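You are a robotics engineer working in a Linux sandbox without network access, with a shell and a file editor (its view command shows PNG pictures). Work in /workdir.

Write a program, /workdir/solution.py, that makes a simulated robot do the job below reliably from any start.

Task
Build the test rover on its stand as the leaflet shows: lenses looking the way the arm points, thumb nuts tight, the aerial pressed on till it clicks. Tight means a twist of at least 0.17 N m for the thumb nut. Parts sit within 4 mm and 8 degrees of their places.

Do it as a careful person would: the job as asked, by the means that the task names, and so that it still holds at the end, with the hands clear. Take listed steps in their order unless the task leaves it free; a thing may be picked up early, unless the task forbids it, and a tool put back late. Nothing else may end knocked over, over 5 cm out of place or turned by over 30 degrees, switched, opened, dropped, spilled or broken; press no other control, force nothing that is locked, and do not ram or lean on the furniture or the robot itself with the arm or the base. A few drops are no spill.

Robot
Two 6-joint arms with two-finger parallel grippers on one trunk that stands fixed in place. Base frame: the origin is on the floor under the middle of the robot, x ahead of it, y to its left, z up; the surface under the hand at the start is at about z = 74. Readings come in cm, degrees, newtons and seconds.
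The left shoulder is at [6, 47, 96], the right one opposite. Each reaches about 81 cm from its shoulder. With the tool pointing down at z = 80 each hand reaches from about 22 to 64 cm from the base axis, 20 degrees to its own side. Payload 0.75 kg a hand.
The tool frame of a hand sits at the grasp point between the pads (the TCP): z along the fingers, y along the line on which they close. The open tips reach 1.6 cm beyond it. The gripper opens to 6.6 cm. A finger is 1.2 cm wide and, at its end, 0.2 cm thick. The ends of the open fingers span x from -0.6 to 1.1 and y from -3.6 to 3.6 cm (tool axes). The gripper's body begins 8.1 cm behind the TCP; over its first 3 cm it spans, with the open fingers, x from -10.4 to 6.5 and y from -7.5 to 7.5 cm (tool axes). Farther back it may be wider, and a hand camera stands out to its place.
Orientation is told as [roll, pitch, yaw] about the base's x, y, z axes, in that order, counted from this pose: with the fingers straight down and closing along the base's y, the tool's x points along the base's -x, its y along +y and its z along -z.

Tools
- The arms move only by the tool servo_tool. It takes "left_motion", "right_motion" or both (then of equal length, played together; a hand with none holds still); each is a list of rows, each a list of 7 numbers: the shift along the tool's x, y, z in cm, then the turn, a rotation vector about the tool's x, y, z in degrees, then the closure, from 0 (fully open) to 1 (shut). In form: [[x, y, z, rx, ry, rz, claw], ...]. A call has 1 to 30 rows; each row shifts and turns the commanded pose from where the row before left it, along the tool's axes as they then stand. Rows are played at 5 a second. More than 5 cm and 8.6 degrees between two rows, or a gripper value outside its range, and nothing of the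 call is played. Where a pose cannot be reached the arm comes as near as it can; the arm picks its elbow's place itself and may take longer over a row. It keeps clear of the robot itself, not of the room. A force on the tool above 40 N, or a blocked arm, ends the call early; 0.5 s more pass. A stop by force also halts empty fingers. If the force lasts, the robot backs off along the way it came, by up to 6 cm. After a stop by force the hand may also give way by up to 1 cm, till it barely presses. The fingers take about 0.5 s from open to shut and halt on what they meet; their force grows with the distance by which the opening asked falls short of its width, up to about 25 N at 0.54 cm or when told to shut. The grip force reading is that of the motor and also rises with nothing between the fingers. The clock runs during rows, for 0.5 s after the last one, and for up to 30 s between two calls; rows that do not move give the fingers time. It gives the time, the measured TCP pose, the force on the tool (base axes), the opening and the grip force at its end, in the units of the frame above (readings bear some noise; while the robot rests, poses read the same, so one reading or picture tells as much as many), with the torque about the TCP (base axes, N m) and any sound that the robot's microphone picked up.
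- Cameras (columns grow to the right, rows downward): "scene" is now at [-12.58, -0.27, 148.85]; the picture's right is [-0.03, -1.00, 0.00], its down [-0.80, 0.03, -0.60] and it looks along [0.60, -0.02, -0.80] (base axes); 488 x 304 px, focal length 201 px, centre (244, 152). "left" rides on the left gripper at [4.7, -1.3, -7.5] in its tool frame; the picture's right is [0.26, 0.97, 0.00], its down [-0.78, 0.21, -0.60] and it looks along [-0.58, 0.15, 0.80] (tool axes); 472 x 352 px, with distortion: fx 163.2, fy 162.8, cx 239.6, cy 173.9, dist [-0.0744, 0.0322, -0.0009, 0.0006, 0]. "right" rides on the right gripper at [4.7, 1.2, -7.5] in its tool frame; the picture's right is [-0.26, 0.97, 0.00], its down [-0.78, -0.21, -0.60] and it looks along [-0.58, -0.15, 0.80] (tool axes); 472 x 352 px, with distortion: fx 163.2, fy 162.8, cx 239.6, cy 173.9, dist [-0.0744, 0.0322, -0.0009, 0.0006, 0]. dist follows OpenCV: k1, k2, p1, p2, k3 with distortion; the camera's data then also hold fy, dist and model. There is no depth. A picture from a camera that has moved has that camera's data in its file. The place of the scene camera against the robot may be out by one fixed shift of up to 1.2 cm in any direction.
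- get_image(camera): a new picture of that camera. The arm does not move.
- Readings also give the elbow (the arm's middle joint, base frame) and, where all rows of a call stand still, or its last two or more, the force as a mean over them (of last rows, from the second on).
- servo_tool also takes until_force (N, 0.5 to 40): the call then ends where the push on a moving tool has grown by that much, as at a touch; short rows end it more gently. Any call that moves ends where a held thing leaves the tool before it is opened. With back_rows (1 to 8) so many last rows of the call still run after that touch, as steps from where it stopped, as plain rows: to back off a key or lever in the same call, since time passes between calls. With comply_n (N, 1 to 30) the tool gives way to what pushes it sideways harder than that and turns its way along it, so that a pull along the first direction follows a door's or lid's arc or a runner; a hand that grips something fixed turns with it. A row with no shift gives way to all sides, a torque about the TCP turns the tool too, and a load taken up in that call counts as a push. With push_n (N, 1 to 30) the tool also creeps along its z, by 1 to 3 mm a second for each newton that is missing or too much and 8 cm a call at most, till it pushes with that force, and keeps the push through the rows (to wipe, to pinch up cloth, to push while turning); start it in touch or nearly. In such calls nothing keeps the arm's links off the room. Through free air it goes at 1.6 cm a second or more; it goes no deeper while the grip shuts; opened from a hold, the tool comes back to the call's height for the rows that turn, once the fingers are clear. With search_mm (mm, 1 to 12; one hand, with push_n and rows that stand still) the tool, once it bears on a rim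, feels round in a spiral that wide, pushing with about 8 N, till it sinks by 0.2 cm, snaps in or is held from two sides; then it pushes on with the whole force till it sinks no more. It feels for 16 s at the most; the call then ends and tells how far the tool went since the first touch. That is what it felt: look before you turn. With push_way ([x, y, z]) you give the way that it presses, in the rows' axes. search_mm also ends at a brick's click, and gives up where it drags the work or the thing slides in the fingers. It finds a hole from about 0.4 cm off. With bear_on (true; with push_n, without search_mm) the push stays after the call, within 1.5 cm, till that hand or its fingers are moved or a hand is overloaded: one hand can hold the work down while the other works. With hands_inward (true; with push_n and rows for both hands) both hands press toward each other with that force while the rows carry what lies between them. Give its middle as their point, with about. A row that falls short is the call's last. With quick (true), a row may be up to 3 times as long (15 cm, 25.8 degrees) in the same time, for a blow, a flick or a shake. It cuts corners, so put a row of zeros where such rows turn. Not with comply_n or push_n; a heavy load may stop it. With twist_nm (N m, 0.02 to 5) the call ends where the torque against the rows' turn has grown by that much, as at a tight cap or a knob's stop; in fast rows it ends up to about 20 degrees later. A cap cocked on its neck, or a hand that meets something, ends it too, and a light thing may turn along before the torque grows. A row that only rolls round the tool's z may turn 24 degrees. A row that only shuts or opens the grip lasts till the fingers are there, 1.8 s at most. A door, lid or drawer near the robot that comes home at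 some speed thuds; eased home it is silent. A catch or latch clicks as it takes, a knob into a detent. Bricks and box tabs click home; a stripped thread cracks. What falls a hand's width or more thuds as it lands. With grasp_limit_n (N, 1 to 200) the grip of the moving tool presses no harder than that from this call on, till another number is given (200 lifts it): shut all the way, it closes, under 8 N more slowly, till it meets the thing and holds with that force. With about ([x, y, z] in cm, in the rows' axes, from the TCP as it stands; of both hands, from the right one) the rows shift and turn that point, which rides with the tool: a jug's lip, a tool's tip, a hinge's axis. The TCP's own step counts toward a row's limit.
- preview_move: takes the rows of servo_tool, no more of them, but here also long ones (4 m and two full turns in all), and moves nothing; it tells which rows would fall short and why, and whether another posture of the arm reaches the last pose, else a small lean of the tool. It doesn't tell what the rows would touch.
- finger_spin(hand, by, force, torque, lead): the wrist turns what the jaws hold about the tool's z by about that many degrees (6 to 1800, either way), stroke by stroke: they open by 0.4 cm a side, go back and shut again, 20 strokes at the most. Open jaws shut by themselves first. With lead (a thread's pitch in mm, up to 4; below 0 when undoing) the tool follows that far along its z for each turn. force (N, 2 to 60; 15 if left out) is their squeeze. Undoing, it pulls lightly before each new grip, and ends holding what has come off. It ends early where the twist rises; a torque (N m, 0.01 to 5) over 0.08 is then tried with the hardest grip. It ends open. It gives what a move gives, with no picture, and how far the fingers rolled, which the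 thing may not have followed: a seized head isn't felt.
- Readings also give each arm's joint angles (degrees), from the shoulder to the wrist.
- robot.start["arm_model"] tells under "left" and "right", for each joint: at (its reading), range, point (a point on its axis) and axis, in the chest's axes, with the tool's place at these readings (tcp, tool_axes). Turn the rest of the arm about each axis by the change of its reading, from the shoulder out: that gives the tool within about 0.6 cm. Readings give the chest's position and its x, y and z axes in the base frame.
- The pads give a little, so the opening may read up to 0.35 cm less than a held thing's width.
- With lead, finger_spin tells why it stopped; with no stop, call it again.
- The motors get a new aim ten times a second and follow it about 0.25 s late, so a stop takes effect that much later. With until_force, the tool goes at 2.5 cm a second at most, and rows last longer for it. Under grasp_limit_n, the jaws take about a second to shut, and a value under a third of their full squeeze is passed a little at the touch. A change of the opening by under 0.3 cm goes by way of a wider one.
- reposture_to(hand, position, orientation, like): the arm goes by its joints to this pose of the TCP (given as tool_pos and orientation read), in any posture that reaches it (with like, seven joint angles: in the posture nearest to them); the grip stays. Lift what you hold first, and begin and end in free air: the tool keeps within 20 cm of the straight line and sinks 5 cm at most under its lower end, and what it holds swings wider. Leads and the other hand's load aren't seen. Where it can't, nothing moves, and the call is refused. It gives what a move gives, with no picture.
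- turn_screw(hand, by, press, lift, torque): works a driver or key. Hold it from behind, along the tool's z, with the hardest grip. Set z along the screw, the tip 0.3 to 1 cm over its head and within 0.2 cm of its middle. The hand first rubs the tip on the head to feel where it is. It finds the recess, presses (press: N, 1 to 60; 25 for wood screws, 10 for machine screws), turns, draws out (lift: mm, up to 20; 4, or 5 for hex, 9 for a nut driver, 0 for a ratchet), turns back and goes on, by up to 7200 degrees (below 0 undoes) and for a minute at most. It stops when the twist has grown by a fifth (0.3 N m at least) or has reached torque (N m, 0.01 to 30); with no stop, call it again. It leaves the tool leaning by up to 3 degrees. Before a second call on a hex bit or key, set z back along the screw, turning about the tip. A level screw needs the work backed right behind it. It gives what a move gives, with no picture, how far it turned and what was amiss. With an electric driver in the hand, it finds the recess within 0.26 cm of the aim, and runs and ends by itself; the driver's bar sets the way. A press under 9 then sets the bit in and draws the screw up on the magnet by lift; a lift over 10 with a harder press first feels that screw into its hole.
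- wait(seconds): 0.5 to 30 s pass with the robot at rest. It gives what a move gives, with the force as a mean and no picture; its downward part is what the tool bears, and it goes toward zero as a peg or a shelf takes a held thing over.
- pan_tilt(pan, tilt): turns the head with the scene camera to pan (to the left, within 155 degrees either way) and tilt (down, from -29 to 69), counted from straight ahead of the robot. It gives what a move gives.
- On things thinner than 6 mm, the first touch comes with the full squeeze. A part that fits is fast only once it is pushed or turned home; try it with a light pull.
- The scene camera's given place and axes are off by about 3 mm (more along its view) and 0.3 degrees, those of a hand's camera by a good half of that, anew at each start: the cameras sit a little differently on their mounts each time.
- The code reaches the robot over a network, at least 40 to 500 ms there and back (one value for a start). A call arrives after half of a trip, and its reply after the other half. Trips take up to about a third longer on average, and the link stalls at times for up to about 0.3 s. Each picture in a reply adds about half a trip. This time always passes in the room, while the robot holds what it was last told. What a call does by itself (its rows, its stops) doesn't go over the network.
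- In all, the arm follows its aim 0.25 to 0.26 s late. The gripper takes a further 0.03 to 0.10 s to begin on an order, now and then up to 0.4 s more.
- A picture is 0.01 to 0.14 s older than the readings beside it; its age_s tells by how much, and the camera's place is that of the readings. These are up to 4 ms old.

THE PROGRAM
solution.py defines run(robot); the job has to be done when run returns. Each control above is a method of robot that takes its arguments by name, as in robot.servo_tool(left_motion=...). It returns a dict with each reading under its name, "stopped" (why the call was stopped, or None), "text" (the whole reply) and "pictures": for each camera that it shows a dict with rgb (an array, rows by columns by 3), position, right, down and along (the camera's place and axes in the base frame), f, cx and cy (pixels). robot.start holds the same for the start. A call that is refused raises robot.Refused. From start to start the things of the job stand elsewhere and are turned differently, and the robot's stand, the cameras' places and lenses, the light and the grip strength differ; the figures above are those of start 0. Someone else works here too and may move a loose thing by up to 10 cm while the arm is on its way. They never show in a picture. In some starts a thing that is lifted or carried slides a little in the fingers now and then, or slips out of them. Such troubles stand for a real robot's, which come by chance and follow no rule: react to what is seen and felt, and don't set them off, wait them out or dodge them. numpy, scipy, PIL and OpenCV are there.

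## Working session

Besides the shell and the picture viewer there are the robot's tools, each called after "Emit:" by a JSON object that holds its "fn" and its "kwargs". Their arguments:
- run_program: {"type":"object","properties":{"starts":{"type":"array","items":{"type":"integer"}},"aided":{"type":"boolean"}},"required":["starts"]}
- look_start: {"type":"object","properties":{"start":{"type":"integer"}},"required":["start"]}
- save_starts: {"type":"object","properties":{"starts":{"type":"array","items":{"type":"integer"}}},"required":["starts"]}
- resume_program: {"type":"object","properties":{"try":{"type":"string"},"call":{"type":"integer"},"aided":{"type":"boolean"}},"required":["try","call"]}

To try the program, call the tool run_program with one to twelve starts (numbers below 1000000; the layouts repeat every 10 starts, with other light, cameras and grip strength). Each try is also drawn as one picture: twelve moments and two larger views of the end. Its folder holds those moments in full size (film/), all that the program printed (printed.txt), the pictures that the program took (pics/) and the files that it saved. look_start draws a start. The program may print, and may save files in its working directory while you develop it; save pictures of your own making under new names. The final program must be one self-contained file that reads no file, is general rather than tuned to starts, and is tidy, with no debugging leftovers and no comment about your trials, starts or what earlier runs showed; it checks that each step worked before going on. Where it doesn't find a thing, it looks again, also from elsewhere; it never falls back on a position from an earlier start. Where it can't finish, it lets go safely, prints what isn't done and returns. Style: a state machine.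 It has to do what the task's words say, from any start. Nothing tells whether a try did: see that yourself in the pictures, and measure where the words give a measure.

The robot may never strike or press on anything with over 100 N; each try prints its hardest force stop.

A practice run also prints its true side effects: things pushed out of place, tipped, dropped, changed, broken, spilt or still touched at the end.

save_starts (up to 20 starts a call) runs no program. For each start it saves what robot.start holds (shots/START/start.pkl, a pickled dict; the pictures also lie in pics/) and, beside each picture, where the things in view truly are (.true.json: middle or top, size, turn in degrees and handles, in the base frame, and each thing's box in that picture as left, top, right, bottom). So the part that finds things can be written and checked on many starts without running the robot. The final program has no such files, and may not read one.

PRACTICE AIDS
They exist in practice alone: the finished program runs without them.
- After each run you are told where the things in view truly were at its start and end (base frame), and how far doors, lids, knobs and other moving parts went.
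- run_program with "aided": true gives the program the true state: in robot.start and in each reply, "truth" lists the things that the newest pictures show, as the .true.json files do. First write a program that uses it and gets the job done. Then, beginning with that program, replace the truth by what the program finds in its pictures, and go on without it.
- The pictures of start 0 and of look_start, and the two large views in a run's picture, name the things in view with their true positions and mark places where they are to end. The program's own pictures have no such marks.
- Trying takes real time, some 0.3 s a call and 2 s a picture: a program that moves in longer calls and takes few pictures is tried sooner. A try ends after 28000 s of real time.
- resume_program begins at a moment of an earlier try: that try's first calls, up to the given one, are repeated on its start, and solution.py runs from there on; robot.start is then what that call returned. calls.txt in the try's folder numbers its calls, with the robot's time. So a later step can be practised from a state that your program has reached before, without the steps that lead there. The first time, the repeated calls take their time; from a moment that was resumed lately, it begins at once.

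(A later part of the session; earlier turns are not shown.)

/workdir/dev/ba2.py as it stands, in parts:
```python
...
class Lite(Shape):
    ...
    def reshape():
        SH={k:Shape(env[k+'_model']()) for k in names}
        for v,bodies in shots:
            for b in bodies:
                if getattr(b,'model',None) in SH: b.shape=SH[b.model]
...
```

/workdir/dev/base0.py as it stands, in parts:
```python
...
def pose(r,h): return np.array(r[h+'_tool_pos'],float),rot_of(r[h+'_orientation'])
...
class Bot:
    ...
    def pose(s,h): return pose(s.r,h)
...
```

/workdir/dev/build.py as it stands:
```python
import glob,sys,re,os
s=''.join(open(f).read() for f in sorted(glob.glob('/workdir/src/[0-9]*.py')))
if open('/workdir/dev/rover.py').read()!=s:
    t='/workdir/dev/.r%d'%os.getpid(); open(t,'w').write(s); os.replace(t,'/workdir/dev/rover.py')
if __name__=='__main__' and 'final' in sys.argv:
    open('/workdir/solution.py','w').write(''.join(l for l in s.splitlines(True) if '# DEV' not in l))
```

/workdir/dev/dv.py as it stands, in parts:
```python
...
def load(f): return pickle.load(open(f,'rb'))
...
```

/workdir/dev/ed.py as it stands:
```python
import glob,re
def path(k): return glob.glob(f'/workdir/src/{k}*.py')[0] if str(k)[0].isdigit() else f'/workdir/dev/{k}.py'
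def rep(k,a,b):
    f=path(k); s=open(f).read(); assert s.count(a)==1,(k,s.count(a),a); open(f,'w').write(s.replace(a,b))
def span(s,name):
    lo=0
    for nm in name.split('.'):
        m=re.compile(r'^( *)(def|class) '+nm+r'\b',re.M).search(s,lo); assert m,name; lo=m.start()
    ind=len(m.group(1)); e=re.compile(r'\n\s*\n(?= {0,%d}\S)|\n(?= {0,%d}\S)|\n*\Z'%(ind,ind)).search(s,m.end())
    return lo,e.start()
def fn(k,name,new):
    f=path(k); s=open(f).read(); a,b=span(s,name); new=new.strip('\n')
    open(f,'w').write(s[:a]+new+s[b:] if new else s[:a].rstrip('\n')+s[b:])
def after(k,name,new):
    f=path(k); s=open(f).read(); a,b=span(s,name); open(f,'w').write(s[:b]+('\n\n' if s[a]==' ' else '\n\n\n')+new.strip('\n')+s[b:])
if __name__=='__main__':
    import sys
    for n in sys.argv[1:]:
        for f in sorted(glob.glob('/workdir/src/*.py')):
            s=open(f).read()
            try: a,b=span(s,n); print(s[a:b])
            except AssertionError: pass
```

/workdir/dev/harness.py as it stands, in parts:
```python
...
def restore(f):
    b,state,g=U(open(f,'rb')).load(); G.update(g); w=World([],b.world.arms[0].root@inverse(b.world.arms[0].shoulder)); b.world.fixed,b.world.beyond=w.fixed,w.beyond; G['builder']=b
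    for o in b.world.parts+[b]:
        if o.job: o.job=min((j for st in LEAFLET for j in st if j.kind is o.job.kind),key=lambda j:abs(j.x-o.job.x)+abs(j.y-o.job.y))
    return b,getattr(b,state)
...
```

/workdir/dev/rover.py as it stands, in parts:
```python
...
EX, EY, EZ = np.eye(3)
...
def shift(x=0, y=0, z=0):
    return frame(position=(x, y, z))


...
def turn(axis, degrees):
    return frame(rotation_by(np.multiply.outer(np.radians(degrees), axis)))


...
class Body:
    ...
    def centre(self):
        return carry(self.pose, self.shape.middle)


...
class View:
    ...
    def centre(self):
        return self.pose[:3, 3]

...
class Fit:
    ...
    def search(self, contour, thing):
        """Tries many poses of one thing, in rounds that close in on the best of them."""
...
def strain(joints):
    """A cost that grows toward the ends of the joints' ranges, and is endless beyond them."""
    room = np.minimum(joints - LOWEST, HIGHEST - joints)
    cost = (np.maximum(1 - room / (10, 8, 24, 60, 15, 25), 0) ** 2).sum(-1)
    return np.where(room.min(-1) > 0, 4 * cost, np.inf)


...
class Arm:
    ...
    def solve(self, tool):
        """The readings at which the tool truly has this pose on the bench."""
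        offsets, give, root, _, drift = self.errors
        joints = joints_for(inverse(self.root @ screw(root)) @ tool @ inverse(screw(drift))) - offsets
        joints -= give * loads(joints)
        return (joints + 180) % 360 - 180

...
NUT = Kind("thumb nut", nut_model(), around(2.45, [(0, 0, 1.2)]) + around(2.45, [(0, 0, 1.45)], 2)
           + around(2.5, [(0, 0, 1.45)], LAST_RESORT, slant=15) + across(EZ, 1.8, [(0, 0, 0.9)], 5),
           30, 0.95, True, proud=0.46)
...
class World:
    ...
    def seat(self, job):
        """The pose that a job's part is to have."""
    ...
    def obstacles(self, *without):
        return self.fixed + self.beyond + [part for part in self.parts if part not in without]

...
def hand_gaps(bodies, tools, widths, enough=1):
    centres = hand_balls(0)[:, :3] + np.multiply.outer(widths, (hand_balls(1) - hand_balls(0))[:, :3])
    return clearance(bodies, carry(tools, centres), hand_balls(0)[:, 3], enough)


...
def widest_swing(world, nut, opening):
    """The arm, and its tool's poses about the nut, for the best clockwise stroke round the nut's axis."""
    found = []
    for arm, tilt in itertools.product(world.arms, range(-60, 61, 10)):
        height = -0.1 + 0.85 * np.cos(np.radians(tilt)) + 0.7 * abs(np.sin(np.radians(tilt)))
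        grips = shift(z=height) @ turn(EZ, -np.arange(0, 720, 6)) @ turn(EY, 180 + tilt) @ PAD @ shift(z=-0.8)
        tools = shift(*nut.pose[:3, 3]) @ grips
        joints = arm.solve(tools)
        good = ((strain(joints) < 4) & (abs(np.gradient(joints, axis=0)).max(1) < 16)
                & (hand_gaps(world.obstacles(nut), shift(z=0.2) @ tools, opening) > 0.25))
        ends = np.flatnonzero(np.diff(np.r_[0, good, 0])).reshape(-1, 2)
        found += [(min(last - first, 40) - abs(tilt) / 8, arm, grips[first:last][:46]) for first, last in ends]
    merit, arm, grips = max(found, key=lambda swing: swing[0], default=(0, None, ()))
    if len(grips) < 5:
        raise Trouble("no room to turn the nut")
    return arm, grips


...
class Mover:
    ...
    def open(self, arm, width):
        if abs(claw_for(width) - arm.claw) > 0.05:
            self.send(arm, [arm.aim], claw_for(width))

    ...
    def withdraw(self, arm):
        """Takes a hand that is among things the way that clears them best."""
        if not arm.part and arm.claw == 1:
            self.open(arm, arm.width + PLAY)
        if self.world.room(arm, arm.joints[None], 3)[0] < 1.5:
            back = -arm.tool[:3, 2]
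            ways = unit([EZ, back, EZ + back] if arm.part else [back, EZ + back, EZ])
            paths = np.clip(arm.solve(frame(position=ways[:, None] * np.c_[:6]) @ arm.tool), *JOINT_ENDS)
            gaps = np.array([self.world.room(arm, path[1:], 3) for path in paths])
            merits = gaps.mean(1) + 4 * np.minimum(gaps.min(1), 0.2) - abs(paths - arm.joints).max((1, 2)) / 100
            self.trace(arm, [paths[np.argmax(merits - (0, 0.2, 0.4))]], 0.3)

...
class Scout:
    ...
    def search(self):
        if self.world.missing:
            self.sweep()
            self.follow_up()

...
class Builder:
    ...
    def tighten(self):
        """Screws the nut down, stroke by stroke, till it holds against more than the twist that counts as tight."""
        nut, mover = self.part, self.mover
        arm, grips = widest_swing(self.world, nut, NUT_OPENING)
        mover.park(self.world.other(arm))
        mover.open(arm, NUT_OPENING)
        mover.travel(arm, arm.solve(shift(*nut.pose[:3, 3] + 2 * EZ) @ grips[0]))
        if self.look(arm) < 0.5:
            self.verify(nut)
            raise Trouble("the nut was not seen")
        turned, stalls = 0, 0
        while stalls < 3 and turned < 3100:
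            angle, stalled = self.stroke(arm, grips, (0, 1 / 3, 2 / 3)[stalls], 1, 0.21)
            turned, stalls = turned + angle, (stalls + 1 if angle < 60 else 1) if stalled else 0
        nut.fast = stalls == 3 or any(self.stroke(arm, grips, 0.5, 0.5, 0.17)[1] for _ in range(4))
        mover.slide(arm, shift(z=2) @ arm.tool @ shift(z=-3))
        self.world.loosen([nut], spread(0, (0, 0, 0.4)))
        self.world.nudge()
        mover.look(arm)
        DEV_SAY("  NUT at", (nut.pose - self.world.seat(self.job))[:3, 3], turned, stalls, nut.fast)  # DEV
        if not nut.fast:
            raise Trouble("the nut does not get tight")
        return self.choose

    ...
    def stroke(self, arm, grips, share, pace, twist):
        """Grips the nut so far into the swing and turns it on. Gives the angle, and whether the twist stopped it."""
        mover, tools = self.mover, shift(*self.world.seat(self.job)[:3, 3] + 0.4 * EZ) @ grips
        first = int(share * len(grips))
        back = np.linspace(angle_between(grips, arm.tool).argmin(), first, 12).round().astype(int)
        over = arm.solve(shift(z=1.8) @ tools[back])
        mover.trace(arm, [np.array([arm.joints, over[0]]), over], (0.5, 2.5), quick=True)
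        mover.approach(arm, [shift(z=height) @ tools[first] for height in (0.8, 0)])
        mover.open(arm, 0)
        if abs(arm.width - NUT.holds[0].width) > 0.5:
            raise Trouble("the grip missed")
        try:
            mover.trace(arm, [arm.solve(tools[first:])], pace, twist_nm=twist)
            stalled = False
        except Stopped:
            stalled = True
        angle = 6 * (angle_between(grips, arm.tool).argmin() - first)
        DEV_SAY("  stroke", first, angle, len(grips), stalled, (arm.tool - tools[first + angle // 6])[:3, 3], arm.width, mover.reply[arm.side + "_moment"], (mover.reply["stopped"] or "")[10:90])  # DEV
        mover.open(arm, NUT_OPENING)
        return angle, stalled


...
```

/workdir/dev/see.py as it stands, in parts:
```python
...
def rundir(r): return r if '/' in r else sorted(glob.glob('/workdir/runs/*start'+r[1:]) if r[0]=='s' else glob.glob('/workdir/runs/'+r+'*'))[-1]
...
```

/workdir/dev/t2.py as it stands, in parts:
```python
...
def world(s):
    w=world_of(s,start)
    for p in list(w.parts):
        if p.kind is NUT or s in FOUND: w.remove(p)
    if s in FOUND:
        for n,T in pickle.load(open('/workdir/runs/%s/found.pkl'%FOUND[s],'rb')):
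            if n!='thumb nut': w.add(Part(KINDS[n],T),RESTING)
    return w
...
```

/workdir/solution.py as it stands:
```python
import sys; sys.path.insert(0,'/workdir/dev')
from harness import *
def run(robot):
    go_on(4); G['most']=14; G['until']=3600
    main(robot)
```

```bash
cd /workdir/dev; ./py see.py 042_start157 272 275 278 277 S=1 n=2; grep -E "^(115[5-9]|116[0-7])\b" ../runs/042_start157/calls.txt | cut -c1-400; ./py -c "
from ck import *
L=load(rundir('042_start157')+'/moves.pkl')
for m in L:
    if 1139<m['n']<1168: print(m['n'],m['by'],m['q0'],m['aims'][-1],m['q'],len(m['aims']),m['F'])
"
```

```text
1155 1612.4 s servo_tool
1156 1612.4 s get_image
1157 1613.9 s servo_tool
1158 1616.4 s servo_tool
1159 1616.6 s get_image
1160 1618.5 s servo_tool
1161 1619.4 s reposture_to
1162 1620.3 s reposture_to
1163 1621.3 s servo_tool
1164 1623.1 s servo_tool
1165 1624.7 s reposture_to
1166 1629.3 s servo_tool
1167 1630.8 s servo_tool
1140 open [ -0.23 -25.45 100.78  -0.02  99.67  11.72] [ -0.2  -25.99 100.    -0.16 100.2   11.99] [ -0.23 -25.47 100.79  -0.02  99.68  11.72] 1 [3.9, -0.1, 3.0]
1141 trace [ -0.23 -25.47 100.79  -0.02  99.68  11.72] [ 29.18  63.57  19.52  30.85  86.43 -77.7 ] [ 28.12  63.34  18.49  30.13  87.34 -76.53] 17 [-14.3, -9.3, 3.8]
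1143 trace [ 28.32  64.47  16.42  30.02  88.33 -75.9 ] [  50.56   36.03   54.2   -24.79   71.47 -129.76] [  50.35   38.3    54.33  -24.53   71.7  -129.24] 14 [7.1, 8.0, -0.1]
1144 open [  50.35   38.3    54.33  -24.53   71.7  -129.24] [  50.56   36.03   54.2   -24.79   71.47 -129.76] [  50.35   38.22   54.52  -24.86   71.63 -129.26] 1 [5.0, 6.1, 0.8]
1146 trace [  50.45   38.45   54.1   -24.92   71.92 -129.3 ] [  34.07   24.18   69.53    7.92   57.77 -128.54] [  34.34   26.11   69.68    7.69   58.07 -128.92] 6 [8.5, 5.4, 0.8]
1148 open [  34.59   26.31   69.37    7.52   58.25 -128.66] [  34.07   24.18   69.53    7.92   57.77 -128.54] [  34.37   25.91   70.11    7.72   57.75 -128.86] 1 [7.6, 5.3, 1.7]
1149 trace [  34.37   25.91   70.11    7.72   57.75 -128.86] [ 28.9   63.42  19.44  30.77  87.05 -76.95] [ 28.93  62.59  21.94  30.91  86.39 -77.73] 10 [-6.3, -2.5, 4.5]
1151 trace [ 29.1   63.48  20.5   30.75  87.18 -77.1 ] [  46.95   38.01   47.49  -16.56   75.8  -135.83] [  46.64   40.52   46.86  -16.15   76.53 -135.39] 13 [9.0, 10.3, 1.0]
1152 open [  46.64   40.52   46.86  -16.15   76.53 -135.39] [  46.95   38.01   47.49  -16.56   75.8  -135.83] [  46.66   40.42   47.    -16.24   76.42 -135.79] 1 [8.9, 9.5, 1.7]
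1154 aim [  46.82   40.61   46.7   -16.33   76.59 -135.72] [  46.82   39.24   46.15  -16.51   76.46 -135.72] [  46.65   40.34   47.27  -16.18   76.32 -135.77] 1 [-4.1, -3.6, -2.4]
1155 trace [  46.65   40.34   47.27  -16.18   76.32 -135.77] [  28.73   31.17   57.19   17.89   69.47 -134.69] [  28.86   33.15   57.46   17.7    69.71 -135.09] 6 [9.8, 5.8, 1.9]
1157 open [  29.08   33.27   57.2    17.6    69.84 -134.81] [  28.73   31.17   57.19   17.89   69.47 -134.69] [  28.86   33.08   57.63   17.9    69.51 -135.05] 1 [9.2, 5.1, 1.0]
1158 trace [  28.86   33.08   57.63   17.9    69.51 -135.05] [ 29.23  63.75  18.78  30.82  87.38 -76.83] [ 28.82  62.76  23.54  30.51  85.62 -78.21] 9 [-8.8, -6.3, 0.8]
1160 trace [ 29.    63.79  21.67  30.38  86.68 -77.53] [ 29.11  65.85  14.26  30.79  88.68 -76.1 ] [ 28.97  63.82  20.25  30.38  88.64 -76.36] 4 [-21.2, -12.1, 4.5]
1161 aim [ 28.97  63.82  20.25  30.38  88.64 -76.36] [ 29.31  64.82  19.04  30.98  85.3  -78.12] [ 28.99  62.87  20.37  30.66  85.29 -78.01] 1 [-20.3, -11.6, 5.0]
1162 aim [ 28.99  62.87  20.37  30.66  85.29 -78.01] [ 29.42  67.23  22.44  30.72  83.93 -78.94] [ 29.06  65.38  22.37  30.66  84.28 -78.84] 1 [-17.1, -10.1, 6.8]
1163 open [ 29.06  65.38  22.37  30.66  84.28 -78.84] [ 29.42  67.23  22.44  30.72  83.93 -78.94] [ 29.35  65.06  21.6   30.    84.7  -78.68] 1 [3.9, 2.9, 0.6]
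1164 trace [ 29.35  65.06  21.6   30.    84.7  -78.68] [ 26.81  65.3   18.49  30.87  94.34 -75.84] [ 27.15  63.28  20.88  30.75  93.53 -76.55] 6 [-11.1, -4.9, 1.4]
1165 aim [ 27.15  63.28  20.88  30.75  93.53 -76.55] [ 27.15  61.77  20.37  31.07  93.51 -76.55] [ 27.11  64.1   20.57  30.83  93.39 -76.5 ] 1 [9.3, 4.7, -1.5]
1166 trace [ 27.11  64.1   20.57  30.83  93.39 -76.5 ] [-24.07  37.15  64.91   6.77  96.3  -30.12] [-24.18  37.51  65.55   6.58  95.55 -30.41] 20 [0.0, 0.2, 1.7]
1167 open [-24.18  37.51  65.55   6.58  95.55 -30.41] [-24.07  37.15  64.91   6.77  96.3  -30.12] [-24.17  37.61  65.57   6.59  95.57 -30.49] 1 [-1.9, 1.1, 0.7]
```

View /workdir/tmp/a.png

```text
The path /workdir/tmp/a.png does not exist. Please provide a valid path.
```

```bash
cd /workdir/dev; cat see.py; ls ../tmp | head; cat py
```

```text
# see.py run ids... [c=half] [d=0] [S=scale] [n=cols] [N=size] [at=x,y,z] [top=rows]
from dv import *
KINDS={k.name:k for k in vars(rover).copy().values() if isinstance(k,Kind)}
def rundir(r): return r if '/' in r else sorted(glob.glob('/workdir/runs/*start'+r[1:]) if r[0]=='s' else glob.glob('/workdir/runs/'+r+'*'))[-1]
W=World([],np.eye(4))
def pic(run,i):
    d=load('%s/p%03d.pkl'%(run,i)); v=View(d['pic'],d['pose']); v.d=d
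    if 'past' in d: v.open=np.unpackbits(d['past']).reshape(v.open.shape)
    v.hide_fingers(d.get('mount',inverse(d['tool'])@d['pose']),d['width'])
    return v,[Part(KINDS[p[0]],p[1]) for p in d['parts']]
if __name__=='__main__':
    o=dict(a.split('=') for a in sys.argv if '=' in a); a=[a for a in sys.argv[1:] if '=' not in a]; run=rundir(a[0]); ims=[]
    for i in a[1:]:
        if ':' in i: r,i=i.split(':'); run=rundir(r)
        v,parts=pic(run,int(i)); f=v.d['focus']; crop=None
        if 'c' in o: crop=(eval(o['at']) if 'at' in o else carry(parts[f].pose,eval(o['lp'])) if 'lp' in o else parts[f].centre,float(o['c']),int(o.get('N',400)))
        S=float(o.get('S',1.5)) if not crop else min(8,crop[2]/(2*crop[1]*v.focal/abs(v.project(np.array(crop[0],float))[1])))
        im=overlay(v,W.fixed+parts,S=S,crop=crop,dots=o.get('d')!='0')
        if not crop: im=im[:int(S*int(o.get('top',260)))].copy()
        ims.append(lab(im,i))
    sheet(ims,min(len(ims),int(o.get('n',4 if 'c' in o else 2))))
b.png
c.png
col.pkl
models_bak1.py
models_bak2.py
models_rough.py
poses.pkl
poses0.pkl
poses_bak1.pkl
pri.pkl
#!/bin/bash
cd /workdir/dev; PYTHONPATH=.:$PYTHONPATH python3 "$@"
```

```bash
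cd /workdir/dev; grep -n -A8 "def sheet" dv.py; ls -la ../tmp/*.png; df -h /workdir | tail -1
```

```text
9:def sheet(ims,cols,out='/workdir/tmp/a.png'):
10-    H=max(i.shape[0] for i in ims);W=max(i.shape[1] for i in ims)
11-    ims=[cv2.copyMakeBorder(i,0,H-i.shape[0],0,W-i.shape[1],0) for i in ims]
12-    while len(ims)%cols: ims.append(np.zeros_like(ims[0]))
13-    cv2.imwrite(out,np.vstack([np.hstack(ims[i:i+cols]) for i in range(0,len(ims),cols)]))
14-def lab(im,t): cv2.putText(im,str(t),(5,18),0,0.55,(0,255,255),1); return im
15-def gam(im,g=0.75): return (255*(im/255.)**g).astype(np.uint8)
16-def campose(p):
17-    U,_,V=np.linalg.svd(np.array([p['right'],p['down'],p['along']]).T); return frame(U@V,p['position'])
-rw-r--r-- 1 agent agent 361966 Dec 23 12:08 ../tmp/b.png
-rw-r--r-- 1 agent agent 106074 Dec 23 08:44 ../tmp/c.png
/dev/vda        252G   12G   70G  14% /
```

```bash
cd /workdir/dev; ./py see.py 042_start157 272 275 278 277 S=1 n=2; echo rc $?; ls -la ../tmp/*.png; ls -lat .. ../tmp . | head -30
```

```text
rc 0
-rw-r--r-- 1 agent agent 791472 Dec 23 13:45 ../tmp/a.png
-rw-r--r-- 1 agent agent 361966 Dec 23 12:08 ../tmp/b.png
-rw-r--r-- 1 agent agent 106074 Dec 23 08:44 ../tmp/c.png
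../tmp:
total 24360
-rw-r--r--  1 agent agent   791472 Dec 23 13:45 a.png
drwxr-xr-x  3 agent agent     4096 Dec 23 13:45 .
drwxr-xr-x  2 agent agent     4096 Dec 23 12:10 src_041
-rw-r--r--  1 agent agent   361966 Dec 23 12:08 b.png
-rw-r--r--  1 agent agent   106074 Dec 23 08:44 c.png
drwxr-xr-x 10 agent agent     4096 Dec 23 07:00 ..
-rw-r--r--  1 agent agent    28523 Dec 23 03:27 poses.pkl
-rw-r--r--  1 agent agent     5462 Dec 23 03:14 models_bak2.py
-rw-r--r--  1 agent agent 23528557 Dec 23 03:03 col.pkl
-rw-r--r--  1 agent agent      610 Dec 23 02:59 sol_full.py
-rw-r--r--  1 agent agent    28387 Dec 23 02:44 poses_bak1.pkl
-rw-r--r--  1 agent agent     5321 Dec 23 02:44 models_bak1.py
-rw-r--r--  1 agent agent    19990 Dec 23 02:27 pri.pkl
-rw-r--r--  1 agent agent    28353 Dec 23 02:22 poses0.pkl
-rw-r--r--  1 agent agent     5015 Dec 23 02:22 models_rough.py

.:
total 344
drwxr-xr-x  2 agent agent   4096 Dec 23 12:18 __pycache__
drwxr-xr-x  3 agent agent   4096 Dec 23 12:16 .
-rw-r--r--  1 agent agent 136064 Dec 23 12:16 rover.py
-rw-r--r--  1 agent agent    124 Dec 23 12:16 e_.py
-rw-r--r--  1 agent agent   1047 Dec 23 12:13 sv.py
-rw-r--r--  1 agent agent    241 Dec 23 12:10 t4.py
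-rw-r--r--  1 agent agent   1508 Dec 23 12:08 tint2.py
-rwxr-xr-x  1 agent agent    236 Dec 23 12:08 cat2
-rw-r--r--  1 agent agent    859 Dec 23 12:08 sg.py
-rw-r--r--  1 agent agent   3346 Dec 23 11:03 dry.py
```

View /workdir/tmp/a.png

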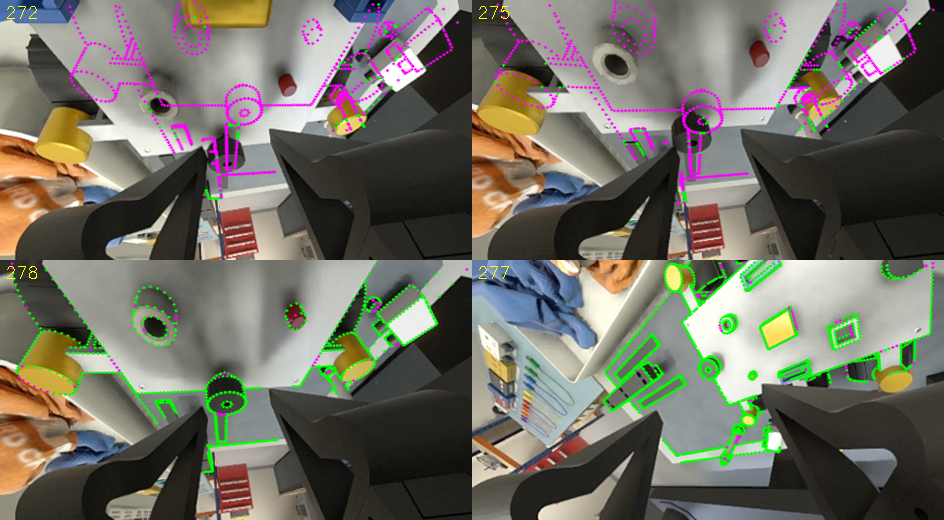

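```bash
cd /workdir/dev; cat > t4.py <<'E'
from ck import *
for r,n in (('042_start157',1138),('042_start149',1300),('042_start148',1100),('039_start131',1300),('039_start134',1300)):
    f=sorted(glob.glob(rundir(r)+'/ck_*tighten*'))[-1]; w=H.restore(f)[0].world
    for nut in [p for p in w.fitted if p.kind is NUT]:
        out=[]
        for arm,tilt in itertools.product(w.arms,range(-60,61,10)):
            height = -0.1 + 0.85 * np.cos(np.radians(tilt)) + 0.7 * abs(np.sin(np.radians(tilt)))
            grips = shift(z=height) @ turn(EZ, -np.arange(0, 720, 6)) @ turn(EY, 180 + tilt) @ PAD @ shift(z=-0.8)
            tools = shift(*nut.pose[:3, 3]) @ grips
            joints = arm.solve(tools); over=arm.solve(shift(z=2)@tools); ls=[]
            for lim in (0,24,30,36):
                good = ((strain(joints) < 4) & (abs(np.gradient(joints, axis=0)).max(1) < 16) & (over[:,2]>lim)
                    & (hand_gaps(w.obstacles(nut), shift(z=0.2) @ tools, 4.2) > 0.25))
                ends = np.flatnonzero(np.diff(np.r_[0, good, 0])).reshape(-1, 2); ls.append(int(max([b-a for a,b in ends],default=0)))
            if ls[0]>8: out.append('%s%d:%s'%(arm.side[0],tilt,ls))
        print(r,nut.centre.round(0),*out)
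E
./py t4.py
```

```text
042_start157 [-1. -9. 10.]
042_start157 [-0.  8. 11.] r-60:[9, 9, 9, 9] r-50:[10, 10, 10, 10] r-40:[11, 11, 11, 10] r-30:[24, 23, 22, 21] r-20:[21, 20, 18, 16] r20:[10, 9, 9, 8] r30:[11, 11, 10, 10] r40:[11, 11, 11, 10]
042_start149 [-1. -9. 10.]
042_start149 [-1.  8. 11.] l-40:[18, 18, 17, 16] l-30:[15, 14, 13, 11] l40:[9, 9, 8, 8] r-40:[14, 14, 12, 12]
042_start148 [-1. -9. 10.]
042_start148 [-1.  8. 11.] l-60:[10, 10, 10, 10] l-50:[11, 11, 11, 11] l-40:[11, 11, 11, 11] l-30:[27, 27, 26, 25] l-20:[27, 25, 25, 23] l-10:[24, 22, 19, 15] l10:[11, 10, 9, 7] l20:[12, 12, 11, 10] l30:[13, 13, 13, 12] l40:[12, 12, 12, 11] l50:[11, 11, 11, 11] r-40:[12, 12, 10, 10]
039_start131 [-1. -9. 10.]
039_start131 [-0.  8. 11.] l-60:[10, 10, 10, 10] l-50:[11, 11, 11, 11] l-40:[11, 11, 11, 11] l-30:[25, 25, 24, 23] l-20:[24, 23, 21, 20] l-10:[18, 15, 11, 1] l20:[11, 10, 10, 9] l30:[11, 11, 11, 10] l40:[11, 11, 11, 11] l50:[11, 11, 11, 11]
039_start134 [-0.  8. 10.]
039_start134 [-0. -9. 11.] r-50:[13, 13, 13, 13] r-40:[17, 17, 17, 17] r-30:[23, 23, 22, 21] r-20:[53, 53, 53, 49] r-10:[56, 56, 56, 56] r0:[56, 56, 56, 56] r10:[57, 57, 57, 57] r20:[25, 25, 23, 22] r30:[21, 21, 20, 20] r40:[17, 17, 17, 16] r50:[12, 12, 12, 11]
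```

```bash
cd /workdir/dev; cat > e_.py <<'E'
from ed import *
rep('75',"if not arm.part and arm.claw == 1:","if not arm.part and arm.claw > 0.95:")
rep('70',"""height = -0.1 + 0.85""","""height = 0.3 + 0.85""")
rep('70',"""        tools = shift(*nut.pose[:3, 3]) @ grips
        joints = arm.solve(tools)
        good = ((strain(joints) < 4) & (abs(np.gradient(joints, axis=0)).max(1) < 16)
                & (hand_gaps(world.obstacles(nut), shift(z=0.2) @ tools, opening) > 0.25))
""","""        tools = shift(*world.seat(nut.job)[:3, 3]) @ grips
        joints, elbows = arm.solve(tools), arm.solve(shift(z=2) @ tools)[:, 2]
        good = ((strain(joints) < 4) & (elbows > 36) & (abs(np.gradient(joints, axis=0)).max(1) < 16)
                & (hand_gaps(world.obstacles(nut), shift(z=0.35) @ tools, opening) > 0.25))
""")
rep('70',"its tool's poses about the nut, for","its tool's poses about the nut's seat, for")
rep('80',"arm.solve(shift(*nut.pose[:3, 3] + 2 * EZ) @ grips[0])","arm.solve(shift(*self.world.seat(self.job)[:3, 3] + 2 * EZ) @ grips[0])")
rep('80',"shift(*self.world.seat(self.job)[:3, 3] + 0.4 * EZ) @ grips","shift(*self.world.seat(self.job)[:3, 3]) @ grips")
E
./py e_.py; ./py build.py; cat > t4.py <<'E'
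from ck import *
for r in ('042_start157','042_start149','042_start148','039_start131','039_start134','042_start152','041_start143'):
    f=sorted(glob.glob(rundir(r)+'/ck_*tighten*'))[-1]; w=H.restore(f)[0].world; o=[]
    for nut in [p for p in w.fitted if p.kind is NUT]:
        a,g=widest_swing(w,nut,4.2); q=a.solve(shift(*nut.pose[:3,3])@g); o.append((a.side,len(g),int(np.degrees(np.arccos(-g[0,2,2]))),q[:,2].min().round()))
    print(r,o)
E
./py t4.py; ./l2 042s149 1560 1771 | cut -c1-150
```

```text
1561 look 369 right .78 c.1 .01 .97/73 m[1.5 .9 .9 -.09 .04 -.03] 
1561 route .3 (0.0s) [('right', 3.49, 'SEAT', 'tilt 31')]
1561 FIT camera head (0, 0)
1563 look 370 right .93 c.1 .07 .91/62 m[-.7 -.7 -.4 -.01 -.09 -.03] 
1565 approach r err [.2 -0. .1 .02 .07 .07]
1568 look 371 right .93 c.0 .03 .91/62 m[-1. -.6 -.2 -0. -.04 -.01] 
1569 look 372 left .87 c.2 .08 .37/2 m[.1 .3 .1 -.02 -0. .01] 
1577 sink r to 0,0 : (257) -20,29,193 11,-10,151 1,-10,120 15,11,110 21,9,103 28,11,90 33,16,65 28,12,42 lag .62/0.73 [.6 -1.1 .3]
1578 look 373 right .93 c.0 .01 .68/51 m[.2 9.6 -.1 .07 .01 .48] 
1579 look 374 left .87 c.1 .02 .44/9 m[-0. -1.2 -.1 .02 .02 -.01] 
1579 in_hand False [0. 0. 0. 0. 0. 0.] [.86 .54 .66 .85 .6]
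1582 look 375 right .93 c.1 .04 .79/55 m[.4 4. -1. .02 .04 .12] 
1583 look 376 left .87 c.0 .01 .66/2 m[-0. .7 .1 -.01 0. .01] 
1589 sink r to -5,0 : (246) -5,7,198 -3,-5,159 -11,-2,118 1,11,107 11,16,105 21,21,102 lag .68/0.61 [.5 -1.1 .4]
1590 look 377 right .94 c.1 .06 .95/58 m[-.3 4.7 .2 -.03 -0. .2] 
1591 look 378 left .87 c.0 .01 .51/8 m[0. -.3 -0. .02 -0. 0.] 
1595 look 379 right .94 c.0 .04 .93/59 m[-.3 -1.5 .1 0. 0. -.1] 
1596 look 380 left .83 c.1 .02 .24/19 m[.1 -.4 -.1 .02 .01 0.] 
1603 sink r to 0,10 : (232) 3,4,196 3,10,160 2,10,120 1,-1,119 5,17,117 16,14,107 17,16,98 lag .90/0.75 [.2 -1.2 .3]
1604 look 381 right .95 c.0 .04 .94/54 m[-.3 4.4 -.3 -.04 -.02 .17] 
1605 look 382 left .84 c.1 .03 .10/22 m[0. -.3 -.1 -.02 -0. -0.] 
1608 look 383 right .95 c.0 .05 .95/57 m[-.2 -.5 0. .02 .01 -.06] 
1609 look 384 left .83 c.1 .02 .23/22 m[.1 -.8 -.1 .01 .02 -.03] 
1616 sink r to -5,20 : (221) -12,28,169 -19,41,150 4,12,129 0,30,110 6,27,109 12,33,106 -3,18,53 lag .35/0.76 [.2 -.6 .1]
1617 look 385 right .95 c.1 .03 .92/50 m[-.3 7.2 .4 -.04 -.01 .29] 
1618 look 386 left .84 c.1 .02 .34/15 m[.1 -.1 -0. -0. 0. -.01] 
1621 look 387 right .96 c.0 .03 .97/47 m[.3 .9 -0. -.01 .01 .01] 
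1622 look 388 left .84 c.0 .01 .15/17 m[-0. -.4 -.1 -0. 0. 0.] 
1627 sink r to 10,-20 : (227) 18,-29,186 2,-16,135 2,-11,127 12,-8,129 18,-9,125 lag .74/0.67 [.4 -1. .3]
1628 look 389 right .93 c.1 .06 .98/47 m[-.7 1.2 .1 -.03 -.04 .08] 
1629 look 390 left .84 c.0 .04 .18/10 m[-0. 0. -0. -0. .01 -0.] 
1633 look 391 right .93 c.1 .05 1.00/49 m[-.2 .7 -0. .01 .01 -.01] 
1634 look 392 left .89 c.1 .07 .67/2 m[.1 -.7 -0. .03 .03 -.05] 
1641 sink r to 10,20 : (258) 16,-13,207 4,26,156 8,27,128 17,21,130 22,22,129 22,20,117 20,23,112 lag .96/0.77 [.4 -1.4 .1]
1642 look 393 right .91 c.1 .04 .97/42 m[-.6 3. 0. -.01 -.04 .16] 
1643 look 394 left .89 c.0 .01 .75/3 m[-0. -.3 -0. .02 .02 .01] 
1646 look 395 right .90 c.1 .01 .98/43 m[-.2 .2 -0. -.01 -0. -.01] 
1647 look 396 left .89 c.0 .01 .46/2 m[-.1 -.2 -0. .01 .02 .02] 
1653 sink r to -15,-20 : (245) -11,-28,203 -18,-25,170 -15,-12,131 -9,-19,130 -6,-19,129 -10,-13,121 lag .77/0.75 [.6 -.5 -.1]
1654 look 397 right .92 c.1 .04 .95/46 m[.1 1. .3 -.02 -.03 .06] 
1655 look 398 left .89 c.1 .01 .64/3 m[-.1 0. -0. .01 .03 0.] 
1658 look 399 right .90 c.1 .04 .97/42 m[-.1 .7 -.1 -0. .01 -.02] 
1659 look 400 left .89 c.0 .01 .91/2 m[-0. -.1 -.1 0. .02 .02] 
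1665 sink r to -15,10 : (246) -3,-19,208 -13,5,161 -24,17,132 -14,14,131 -8,18,129 -9,18,128 lag .80/0.76 [.2 -.7 .2]
1666 look 401 right .90 c.1 .04 .96/42 m[-.3 0. .1 -.02 -.04 -0.] 
1667 look 402 left .88 c.1 .02 .66/2 m[-0. 0. -0. .01 .03 .02] 
1671 look 403 right .88 c.1 .06 .96/36 m[.1 .5 -0. -.02 -0. -.04] 
1672 look 404 left .88 c.1 .05 .88/3 m[-.1 0. -.1 .04 0. .03] 
1679 sink r to 5,25 : (264) 14,-2,226 1,22,165 7,32,147 8,36,131 11,38,131 14,37,129 16,38,126 lag .96/0.78 [.5 -1. .4]
1680 look 405 right .88 c.1 .06 .96/38 m[-.2 .9 .1 -.05 -.01 .02] 
1681 look 406 left .86 c.1 .03 .11/8 m[-0. .1 -.1 .01 .01 .02] 
1684 look 407 right .87 c.1 .06 .97/35 m[-0. .9 .2 -.03 .01 -.01] 
1685 look 408 left .88 c.0 .01 .89/3 m[-.1 .1 -.1 .03 .02 .03] 
1691 sink r to -30,15 : (248) -22,-8,203 -37,23,168 -39,36,136 -31,20,130 -25,19,130 -21,16,129 lag .77/0.76 [.4 -.9 -0.]
1692 look 409 right .89 c.1 .10 .97/35 m[.1 -.1 .1 -.08 -.02 -.04] 
1693 look 410 left .86 c.0 .04 .10/8 m[-.1 0. -.1 .03 -.01 .03] 
1696 look 411 right .88 c.1 .05 .94/34 m[.2 .2 .1 -.02 0. -.02] 
1697 look 412 left .88 c.1 .02 .86/3 m[-.1 0. -.1 .06 .03 .04] 
1704 sink r to 5,-5 : (254) -8,8,228 3,-11,164 -1,-8,137 18,-15,133 24,-5,131 24,-3,129 24,-8,121 lag .97/0.80 [.5 -1.1 -.2]
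1705 look 413 right .87 c.1 .05 .92/32 m[-.6 2. 0. -.04 -.05 .03] 
1706 look 414 left .87 c.0 .03 .14/6 m[-.1 -0. -0. .02 .01 .03] 
1710 look 415 right .84 c.2 .06 .93/33 m[-.1 .5 .2 -.04 .02 -.02] 
1711 look 416 left .87 c.1 .05 .24/6 m[-.2 0. -.1 .05 .03 .05] 
1717 sink r to -20,-15 : (258) -15,-33,216 -21,-15,170 -14,-20,134 -13,-2,130 -11,-12,130 -11,-13,129 lag .82/0.75 [.4 -1.3 -.1]
1718 look 417 right .88 c.2 .04 .93/32 m[.2 .2 .1 -.03 -.03 -.03] 
1719 look 418 left .86 c.1 .05 .49/4 m[0. 0. -.2 .05 .03 .03] 
1722 look 419 right .88 c.1 .08 .96/32 m[-.2 .4 -.1 -.04 .02 -.04] 
1723 look 420 left .87 c.0 .04 .26/6 m[-.1 0. -.1 .04 .02 .04] 
1723 TROUBLE it does not go in in ['fit', 'lower']
1725 look 421 right .88 c.1 .05 .90/39 m[-.3 -.5 -0. 0. 0. -.08] 
1726 look 422 left .88 c.0 .05 .00/0 m[-.1 .2 -.1 .01 .01 .08] 
1726 route 2.0 (0.1s) [('right', 3.49, 'SEAT', 'tilt 68')]
1726 FIT camera head (0, 0)
1729 look 423 right .87 c.1 .06 .92/34 m[-.1 0. -.1 -.02 .02 -.04] 
1731 approach r err [.2 .2 -.1 .02 -.02 -.01]
1733 look 424 right .87 c.1 .03 .92/33 m[.3 0. 0. -.01 .01 -.02] 
1734 look 425 left .88 c.2 .07 .89/4 m[-.1 .1 -.1 .04 -.02 .05] 
1741 sink r to 0,0 : (271) -4,9,232 -2,2,194 -1,6,140 10,-11,128 14,-11,127 17,-11,126 20,-13,126 lag .98/0.79 [.3 -1.1 -.5]
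1742 look 426 right .88 c.0 .02 .97/30 m[.1 .1 .2 -.01 -0. -.03] 
1743 look 427 left .88 c.2 .08 .75/2 m[-0. -0. -0. -0. .01 -.01] 
1746 look 428 right .88 c.1 .03 .91/34 m[-.4 .8 -.2 -.02 .01 .02] 
1747 look 429 left .88 c.1 .05 .81/2 m[0. -0. -.1 -0. 0. -.01] 
1753 sink r to -5,5 : (243) 6,-23,205 -14,5,143 -16,23,128 -1,7,108 -2,1,83 -3,1,53 lag .08/0.78 [.4 -.2 -.3]
1754 look 430 right .83 c.0 .05 .94/31 m[.2 .1 .3 -.04 .03 .04] 
1755 look 431 left .88 c.1 .02 .93/2 m[0. 0. 0. .03 -.02 .01] 
1759 sink r to -5,5 : (65) 5,-24,34 9,-21,10 19,-16,9 18,-18,-1 lag .95/0.94 [2.5 -.7 .1]
1760 look 432 right .86 c.2 .05 .94/28 m[-.2 2.1 -0. -.04 .01 .11] 
1761 look 433 left .88 c.0 .03 .82/2 m[0. -.1 -.1 .02 -0. -.01] 
1761 CHECK camera head (0, 0)
1766 look 434 right .83 c.2 .08 .93/79 m[-.6 -.9 .1 -.2 .2 .02] 
1766 SEATED? camera head [2.8 0. .2 -.06 -.2 .17]
1766 REVIEW None (0, 0)
1768 look 435 right .93 c.1 .09
1770 look 436 right .87 c.2 .08
1770 FINISH None (0, 0)
1771 END cpu 275/workdir/dev/t4.py:5: RuntimeWarning: invalid value encountered in arccos
  a,g=widest_swing(w,nut,4.2); q=a.solve(shift(*nut.pose[:3,3])@g); o.append((a.side,len(g),int(np.degrees(np.arccos(-g[0,2,2]))),q[:,2].min().round()))
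Traceback (most recent call last):
  File "/workdir/dev/t4.py", line 5, in <module>
    a,g=widest_swing(w,nut,4.2); q=a.solve(shift(*nut.pose[:3,3])@g); o.append((a.side,len(g),int(np.degrees(np.arccos(-g[0,2,2]))),q[:,2].min().round()))
                                                                                              ~~~^^^^^^^^^^^^^^^^^^^^^^^^^^^^^^^^^^
ValueError: cannot convert float NaN to integer
```

```bash
cd /workdir/dev; sed -i 's/arccos(-g\[0,2,2\])/arccos(min(1,-g[0,2,2]))/' t4.py; ./py t4.py; ./py see.py 042_start149 371 372 374 380 392 404 426 431 c=6 N=330 n=4; ./l2 042s149 1545 1561
```

```text
042_start157 [('right', 46, 0, np.float64(63.0)), ('right', 21, 29, np.float64(39.0))]
042_start149 [('right', 28, 9, np.float64(40.0)), ('left', 17, 40, np.float64(37.0))]
042_start148 [('right', 30, 9, np.float64(41.0)), ('left', 25, 29, np.float64(41.0))]
039_start131 [('right', 17, 29, np.float64(39.0)), ('left', 23, 29, np.float64(41.0))]
039_start134 [('right', 29, 30, np.float64(39.0)), ('right', 46, 0, np.float64(67.0))]
042_start152 [('left', 17, 40, np.float64(43.0)), ('right', 28, 30, np.float64(39.0))]
041_start143 [('left', 26, 20, np.float64(39.0)), ('right', 46, 0, np.float64(39.0))]
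1548 look 366 left .85 c.1 .02 1.00/89 m[.5 -.2 -0. -.15 .27 .02] 
1548 route 2.9 (0.1s) [('right', 3.6, 'SEAT', 'tilt 31')]
1548 PICK camera head (0, 0)
1552 look 367 right .81 c.1 .09 .98/100 m[.5 -.1 -0. -.01 -.02 .02] 
1554 approach r err [.3 -0. .2 .1 -.05 -.01]
1555 look 368 right .77 c.0 .03 .95/103 m[.6 .3 .1 .01 .03 .01] 
1558 approach r err [.2 .1 .1 .02 0. .08]
1561 look 369 right .78 c.1 .01 .97/73 m[1.5 .9 .9 -.09 .04 -.03] 
1561 route .3 (0.0s) [('right', 3.49, 'SEAT', 'tilt 31')]
1561 FIT camera head (0, 0)
```

View /workdir/tmp/a.png

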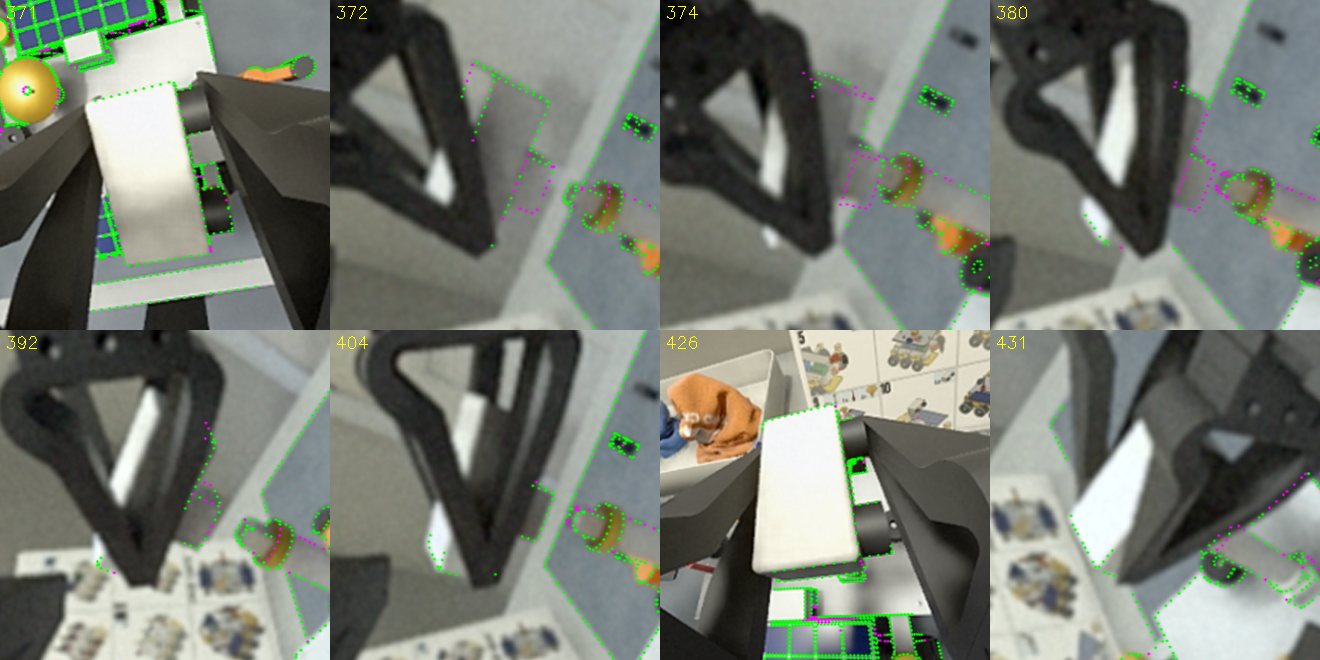

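```bash
cd /workdir/dev; cat > att.py <<'E'
# att.py run-prefixes : sinks per fit, by part and grip width
import sys,glob,re,collections
R=collections.defaultdict(list)
for p in sys.argv[1:]:
  for f in sorted(glob.glob('/workdir/runs/%s*/printed.txt'%p)):
    cur=None; w=None
    for l in open(f):
        m=re.search(r"route .*\[\('(\w+)', ([\d.]+), 'SEAT', 'tilt (\d+)",l)
        if m: w=m.groups()
        m=re.search(r'\] ([A-Z_]+) (.*?)  ',l)
        if m:
            if cur: R[cur[0]].append('%s%.1f/%s:%d'%(cur[1][0][0],float(cur[1][1]),cur[1][2],cur[2])); cur=None
            if m.group(1)=='FIT': cur=[m.group(2),w,0]
        m=re.search(r'sink . to .*? : \((-?\d+)\)',l)
        if m and cur and int(m.group(1))>150: cur[2]+=1
for k,v in R.items(): print(k,'mean %.1f'%(sum(int(x.split(':')[1]) for x in v)/len(v)),len(v),*(v if k in('camera head','mast','dish') else [x for x in v if int(x.split(':')[1])>3]))
E
./py att.py 038 039 041 042
```

```text
chassis mean 1.0 21
wheel leg mean 1.6 93 l2.1/53:5 l2.1/62:4 r2.1/38:7 l2.1/30:4 l2.1/53:4
computer mean 1.3 15
battery mean 1.0 15
coring arm mean 1.3 17
deck mean 1.1 15
thumb nut mean 1.8 28 r2.3/88:12 l2.4/29:4 l2.4/45:4 l2.3/29:4
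solar wing mean 1.9 28 r2.9/23:9 r2.9/15:6
dish mean 3.1 17 r4.5/29:1 r4.6/28:2 r4.5/46:12 r4.5/52:12 r4.5/46:12 l4.5/46:1 r4.5/16:2 l4.8/34:1 l4.7/58:1 l4.8/43:1 r4.5/30:2 r4.7/31:1 l4.5/30:1 l4.8/31:1 r4.6/44:1 r4.6/45:1 r4.5/30:1
red aerial mean 1.3 14
mast mean 2.7 15 r1.3/28:1 r1.3/30:1 r1.2/31:2 r1.3/30:1 l1.3/46:1 r1.2/31:7 l1.3/38:2 l1.3/37:1 r1.2/30:8 r1.2/30:1 r1.2/60:3 l1.3/38:1 r1.3/29:3 r1.6/31:7 r1.2/30:1
camera head mean 4.8 17 r5.3/7:1 r5.3/23:12 r5.3/24:12 r5.3/24:12 r5.3/25:12 l3.5/53:1 r5.3/24:3 l5.3/53:1 r5.3/22:4 r5.3/23:1 r5.3/24:2 l5.3/52:1 l5.3/52:1 r3.5/31:12 r3.5/68:2 r5.3/30:1 r5.3/23:3
```

```bash
cd /workdir/dev; for r in 039_start131 039_start134 041_start143 041_start150 041_start155 041_start156 042_start148 042_start149 042_start152 042_start157; do echo $r $(./py att.py $r | grep -E "mast|head|dish|wing" | sed -E 's/mean [0-9.]+ [0-9]+//'); done; ./l2 041s150 1512 1640 'travel|PLAN|CHOOSE|approach' | cut -c1-130
```

```text
039_start131 solar wing dish l4.5/46:1 mast l1.3/46:1 camera head l3.5/53:1
039_start134 solar wing dish r4.5/16:2 mast r1.2/31:7 camera head r5.3/24:3
041_start143 solar wing dish l4.8/34:1 l4.7/58:1 l4.8/43:1 mast l1.3/37:1 camera head r5.3/22:4
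041_start150 solar wing dish r4.5/30:2 mast r1.2/30:8 camera head r5.3/23:1
041_start155 solar wing mast r1.2/30:1 dish r4.7/31:1 camera head r5.3/24:2
041_start156 solar wing mast r1.2/60:3 dish l4.5/30:1 camera head l5.3/52:1
042_start148 solar wing mast l1.3/38:1 dish l4.8/31:1 camera head l5.3/52:1
042_start149 solar wing dish r4.6/44:1 mast r1.3/29:3 camera head r3.5/31:12 r3.5/68:2
042_start152 solar wing dish r4.6/45:1 mast r1.6/31:7 camera head r5.3/30:1
042_start157 solar wing dish r4.5/30:1 mast r1.2/30:1 camera head r5.3/23:3
1514 look 358 right .83 c.1 .10 .80/77 m[.2 -.1 .1 -.01 -.02 0.] 
1517 look 359 right .81 c.1 .06 .79/70 m[.1 0. -.1 .03 -.01 .01] 
1525 draw r 1.4 4 [.05 -.02 1.73] F[0 -2 -4]
1527 look 360 right .85 c.1 .07 .76/44 m[-.2 -.3 -.6 -.02 -.04 -.04] 
1527 route .3 (0.1s) [('right', 1.25, 'SEAT', 'tilt 30')]
1527 FIT mast (4.68, -3)
1530 look 361 right .93 c.1 .03 .81/43 m[-.4 -.4 -.1 .06 -.01 -.06] 
1534 look 362 right .93 c.1 .02 .80/42 m[0. -.2 .1 0. -0. 0.] 
1535 look 363 left .90 c.2 .05 .92/13 m[-.1 .1 -0. .01 .01 -0.] 
1542 sink r to 0,0 : (319) -2,-15,281 11,7,247 -13,1,183 16,13,171 18,17,171 17,18,170 22,19,169 lag .98/0.90 [1. -.8 -.4]
1543 look 364 right .93 c.1 .00 .81/36 m[-.5 .7 -.6 .03 -.02 .03] 
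1544 look 365 left .90 c.0 .02 .95/5 m[.1 .1 0. 0. .03 -.01] 
1553 sink r to 0,-5 : (270) 10,-8,253 0,2,193 -7,0,174 6,9,169 8,11,168 11,12,169 13,14,169 lag 1.12/0.90 [1.5 -1. -.5]
1554 look 366 right .94 c.0 .04 .82/35 m[-.1 .2 -.7 -.01 .01 .05] 
1555 look 367 left .89 c.0 .02 .93/6 m[0. .1 0. 0. .02 -.01] 
1559 look 368 right .94 c.1 .02 .84/35 m[-.1 -0. -0. -0. -.02 .02] 
1560 look 369 left .90 c.1 .01 .96/12 m[.2 -.1 .1 0. .03 -.01] 
1567 sink r to -5,-5 : (280) -1,-23,241 17,4,200 5,-1,175 -4,10,174 -4,11,173 -2,11,173 0,13,174 lag 1.12/0.90 [1.2 -.7 -.2]
1568 look 370 right .93 c.1 .02 .83/36 m[-.2 -.2 .2 -.02 -.01 -.01] 
1569 look 371 left .90 c.0 .01 .95/6 m[0. 0. .1 -0. .01 -.01] 
1578 sink r to 10,-5 : (273) 11,-10,248 9,3,201 -4,15,175 15,10,172 21,12,173 21,13,173 22,17,172 lag 1.10/0.90 [1.5 -.7 -1.]
1579 look 372 right .94 c.0 .03 .83/36 m[-.1 0. -.3 -.02 -.03 .02] 
1580 look 373 left .89 c.0 .02 .97/7 m[0. .1 .1 -0. .01 -.01] 
1589 sink r to -15,-5 : (267) -13,-6,231 -18,8,189 -13,10,173 -10,11,172 -7,12,171 -7,13,172 -7,13,172 lag 1.17/0.90 [1.6 -.3 -1.1
1590 look 374 right .94 c.1 .01 .85/35 m[-.2 -0. -.2 0. -.01 .02] 
1591 look 375 left .89 c.0 .02 .97/6 m[.2 -.1 0. .01 .03 -.02] 
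1595 look 376 right .94 c.0 .03 .82/36 m[0. .1 -.3 -.01 -.02 .02] 
1596 look 377 left .89 c.2 .03 .71/12 m[0. -0. 0. .01 -.01 .01] 
1603 sink r to 5,-15 : (291) 8,-32,251 30,-3,234 4,-2,178 6,0,177 11,1,175 14,0,173 15,0,174 lag 1.19/0.90 [1.3 -.5 -.7]
1604 look 378 right .95 c.0 .01 .82/35 m[-.2 .1 .4 .02 -.01 .01] 
1605 look 379 left .89 c.0 .02 .88/8 m[.2 -0. -.1 .01 .01 -.01] 
1614 sink r to -10,-15 : (274) 16,-14,257 -19,-17,211 -12,-6,182 -14,9,175 -12,15,174 -6,20,174 -4,20,173 lag 1.04/0.90 [1.4 -.8 -
1615 look 380 right .94 c.1 .02 .73/34 m[-.7 -.5 2. .04 .01 -.04] 
1616 look 381 left .89 c.1 .02 .85/6 m[-0. .1 -.1 .01 -.02 .01] 
1624 sink r to 15,-15 : (274) 16,-8,241 15,-12,198 16,-19,170 12,-18,149 13,-22,120 12,-22,88 lag .00/0.90 [-0. 0. -.4]
1625 look 382 right .94 c.1 .04 .73/34 m[-0. -.4 .6 0. .02 .01] 
1626 look 383 left .89 c.1 .02 .88/8 m[-.1 .2 0. -.02 -.01 -.01] 
1631 sink r to 15,-15 : (87) 20,-28,46 20,-26,7 21,-20,-13 22,-12,-16 24,-11,-16 lag 1.07/1.05 [1.2 -.6 -.2]
1632 look 384 right .93 c.2 .06 .72/38 m[-1.5 .3 -.6 -.02 .08 .05] 
1633 look 385 left .89 c.1 .04 .90/5 m[.1 .1 -0. .01 -.01 0.] 
1633 CHECK mast (4.68, -3)
1638 look 386 right .90 c.1 .03 .70/39 m[.3 .4 .5 -.02 .04 -0.] 
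1638 SEATED? mast [.1 .2 -.3 .08 -.02 -.1]
1638 INSPECT camera head (0, 0)
```

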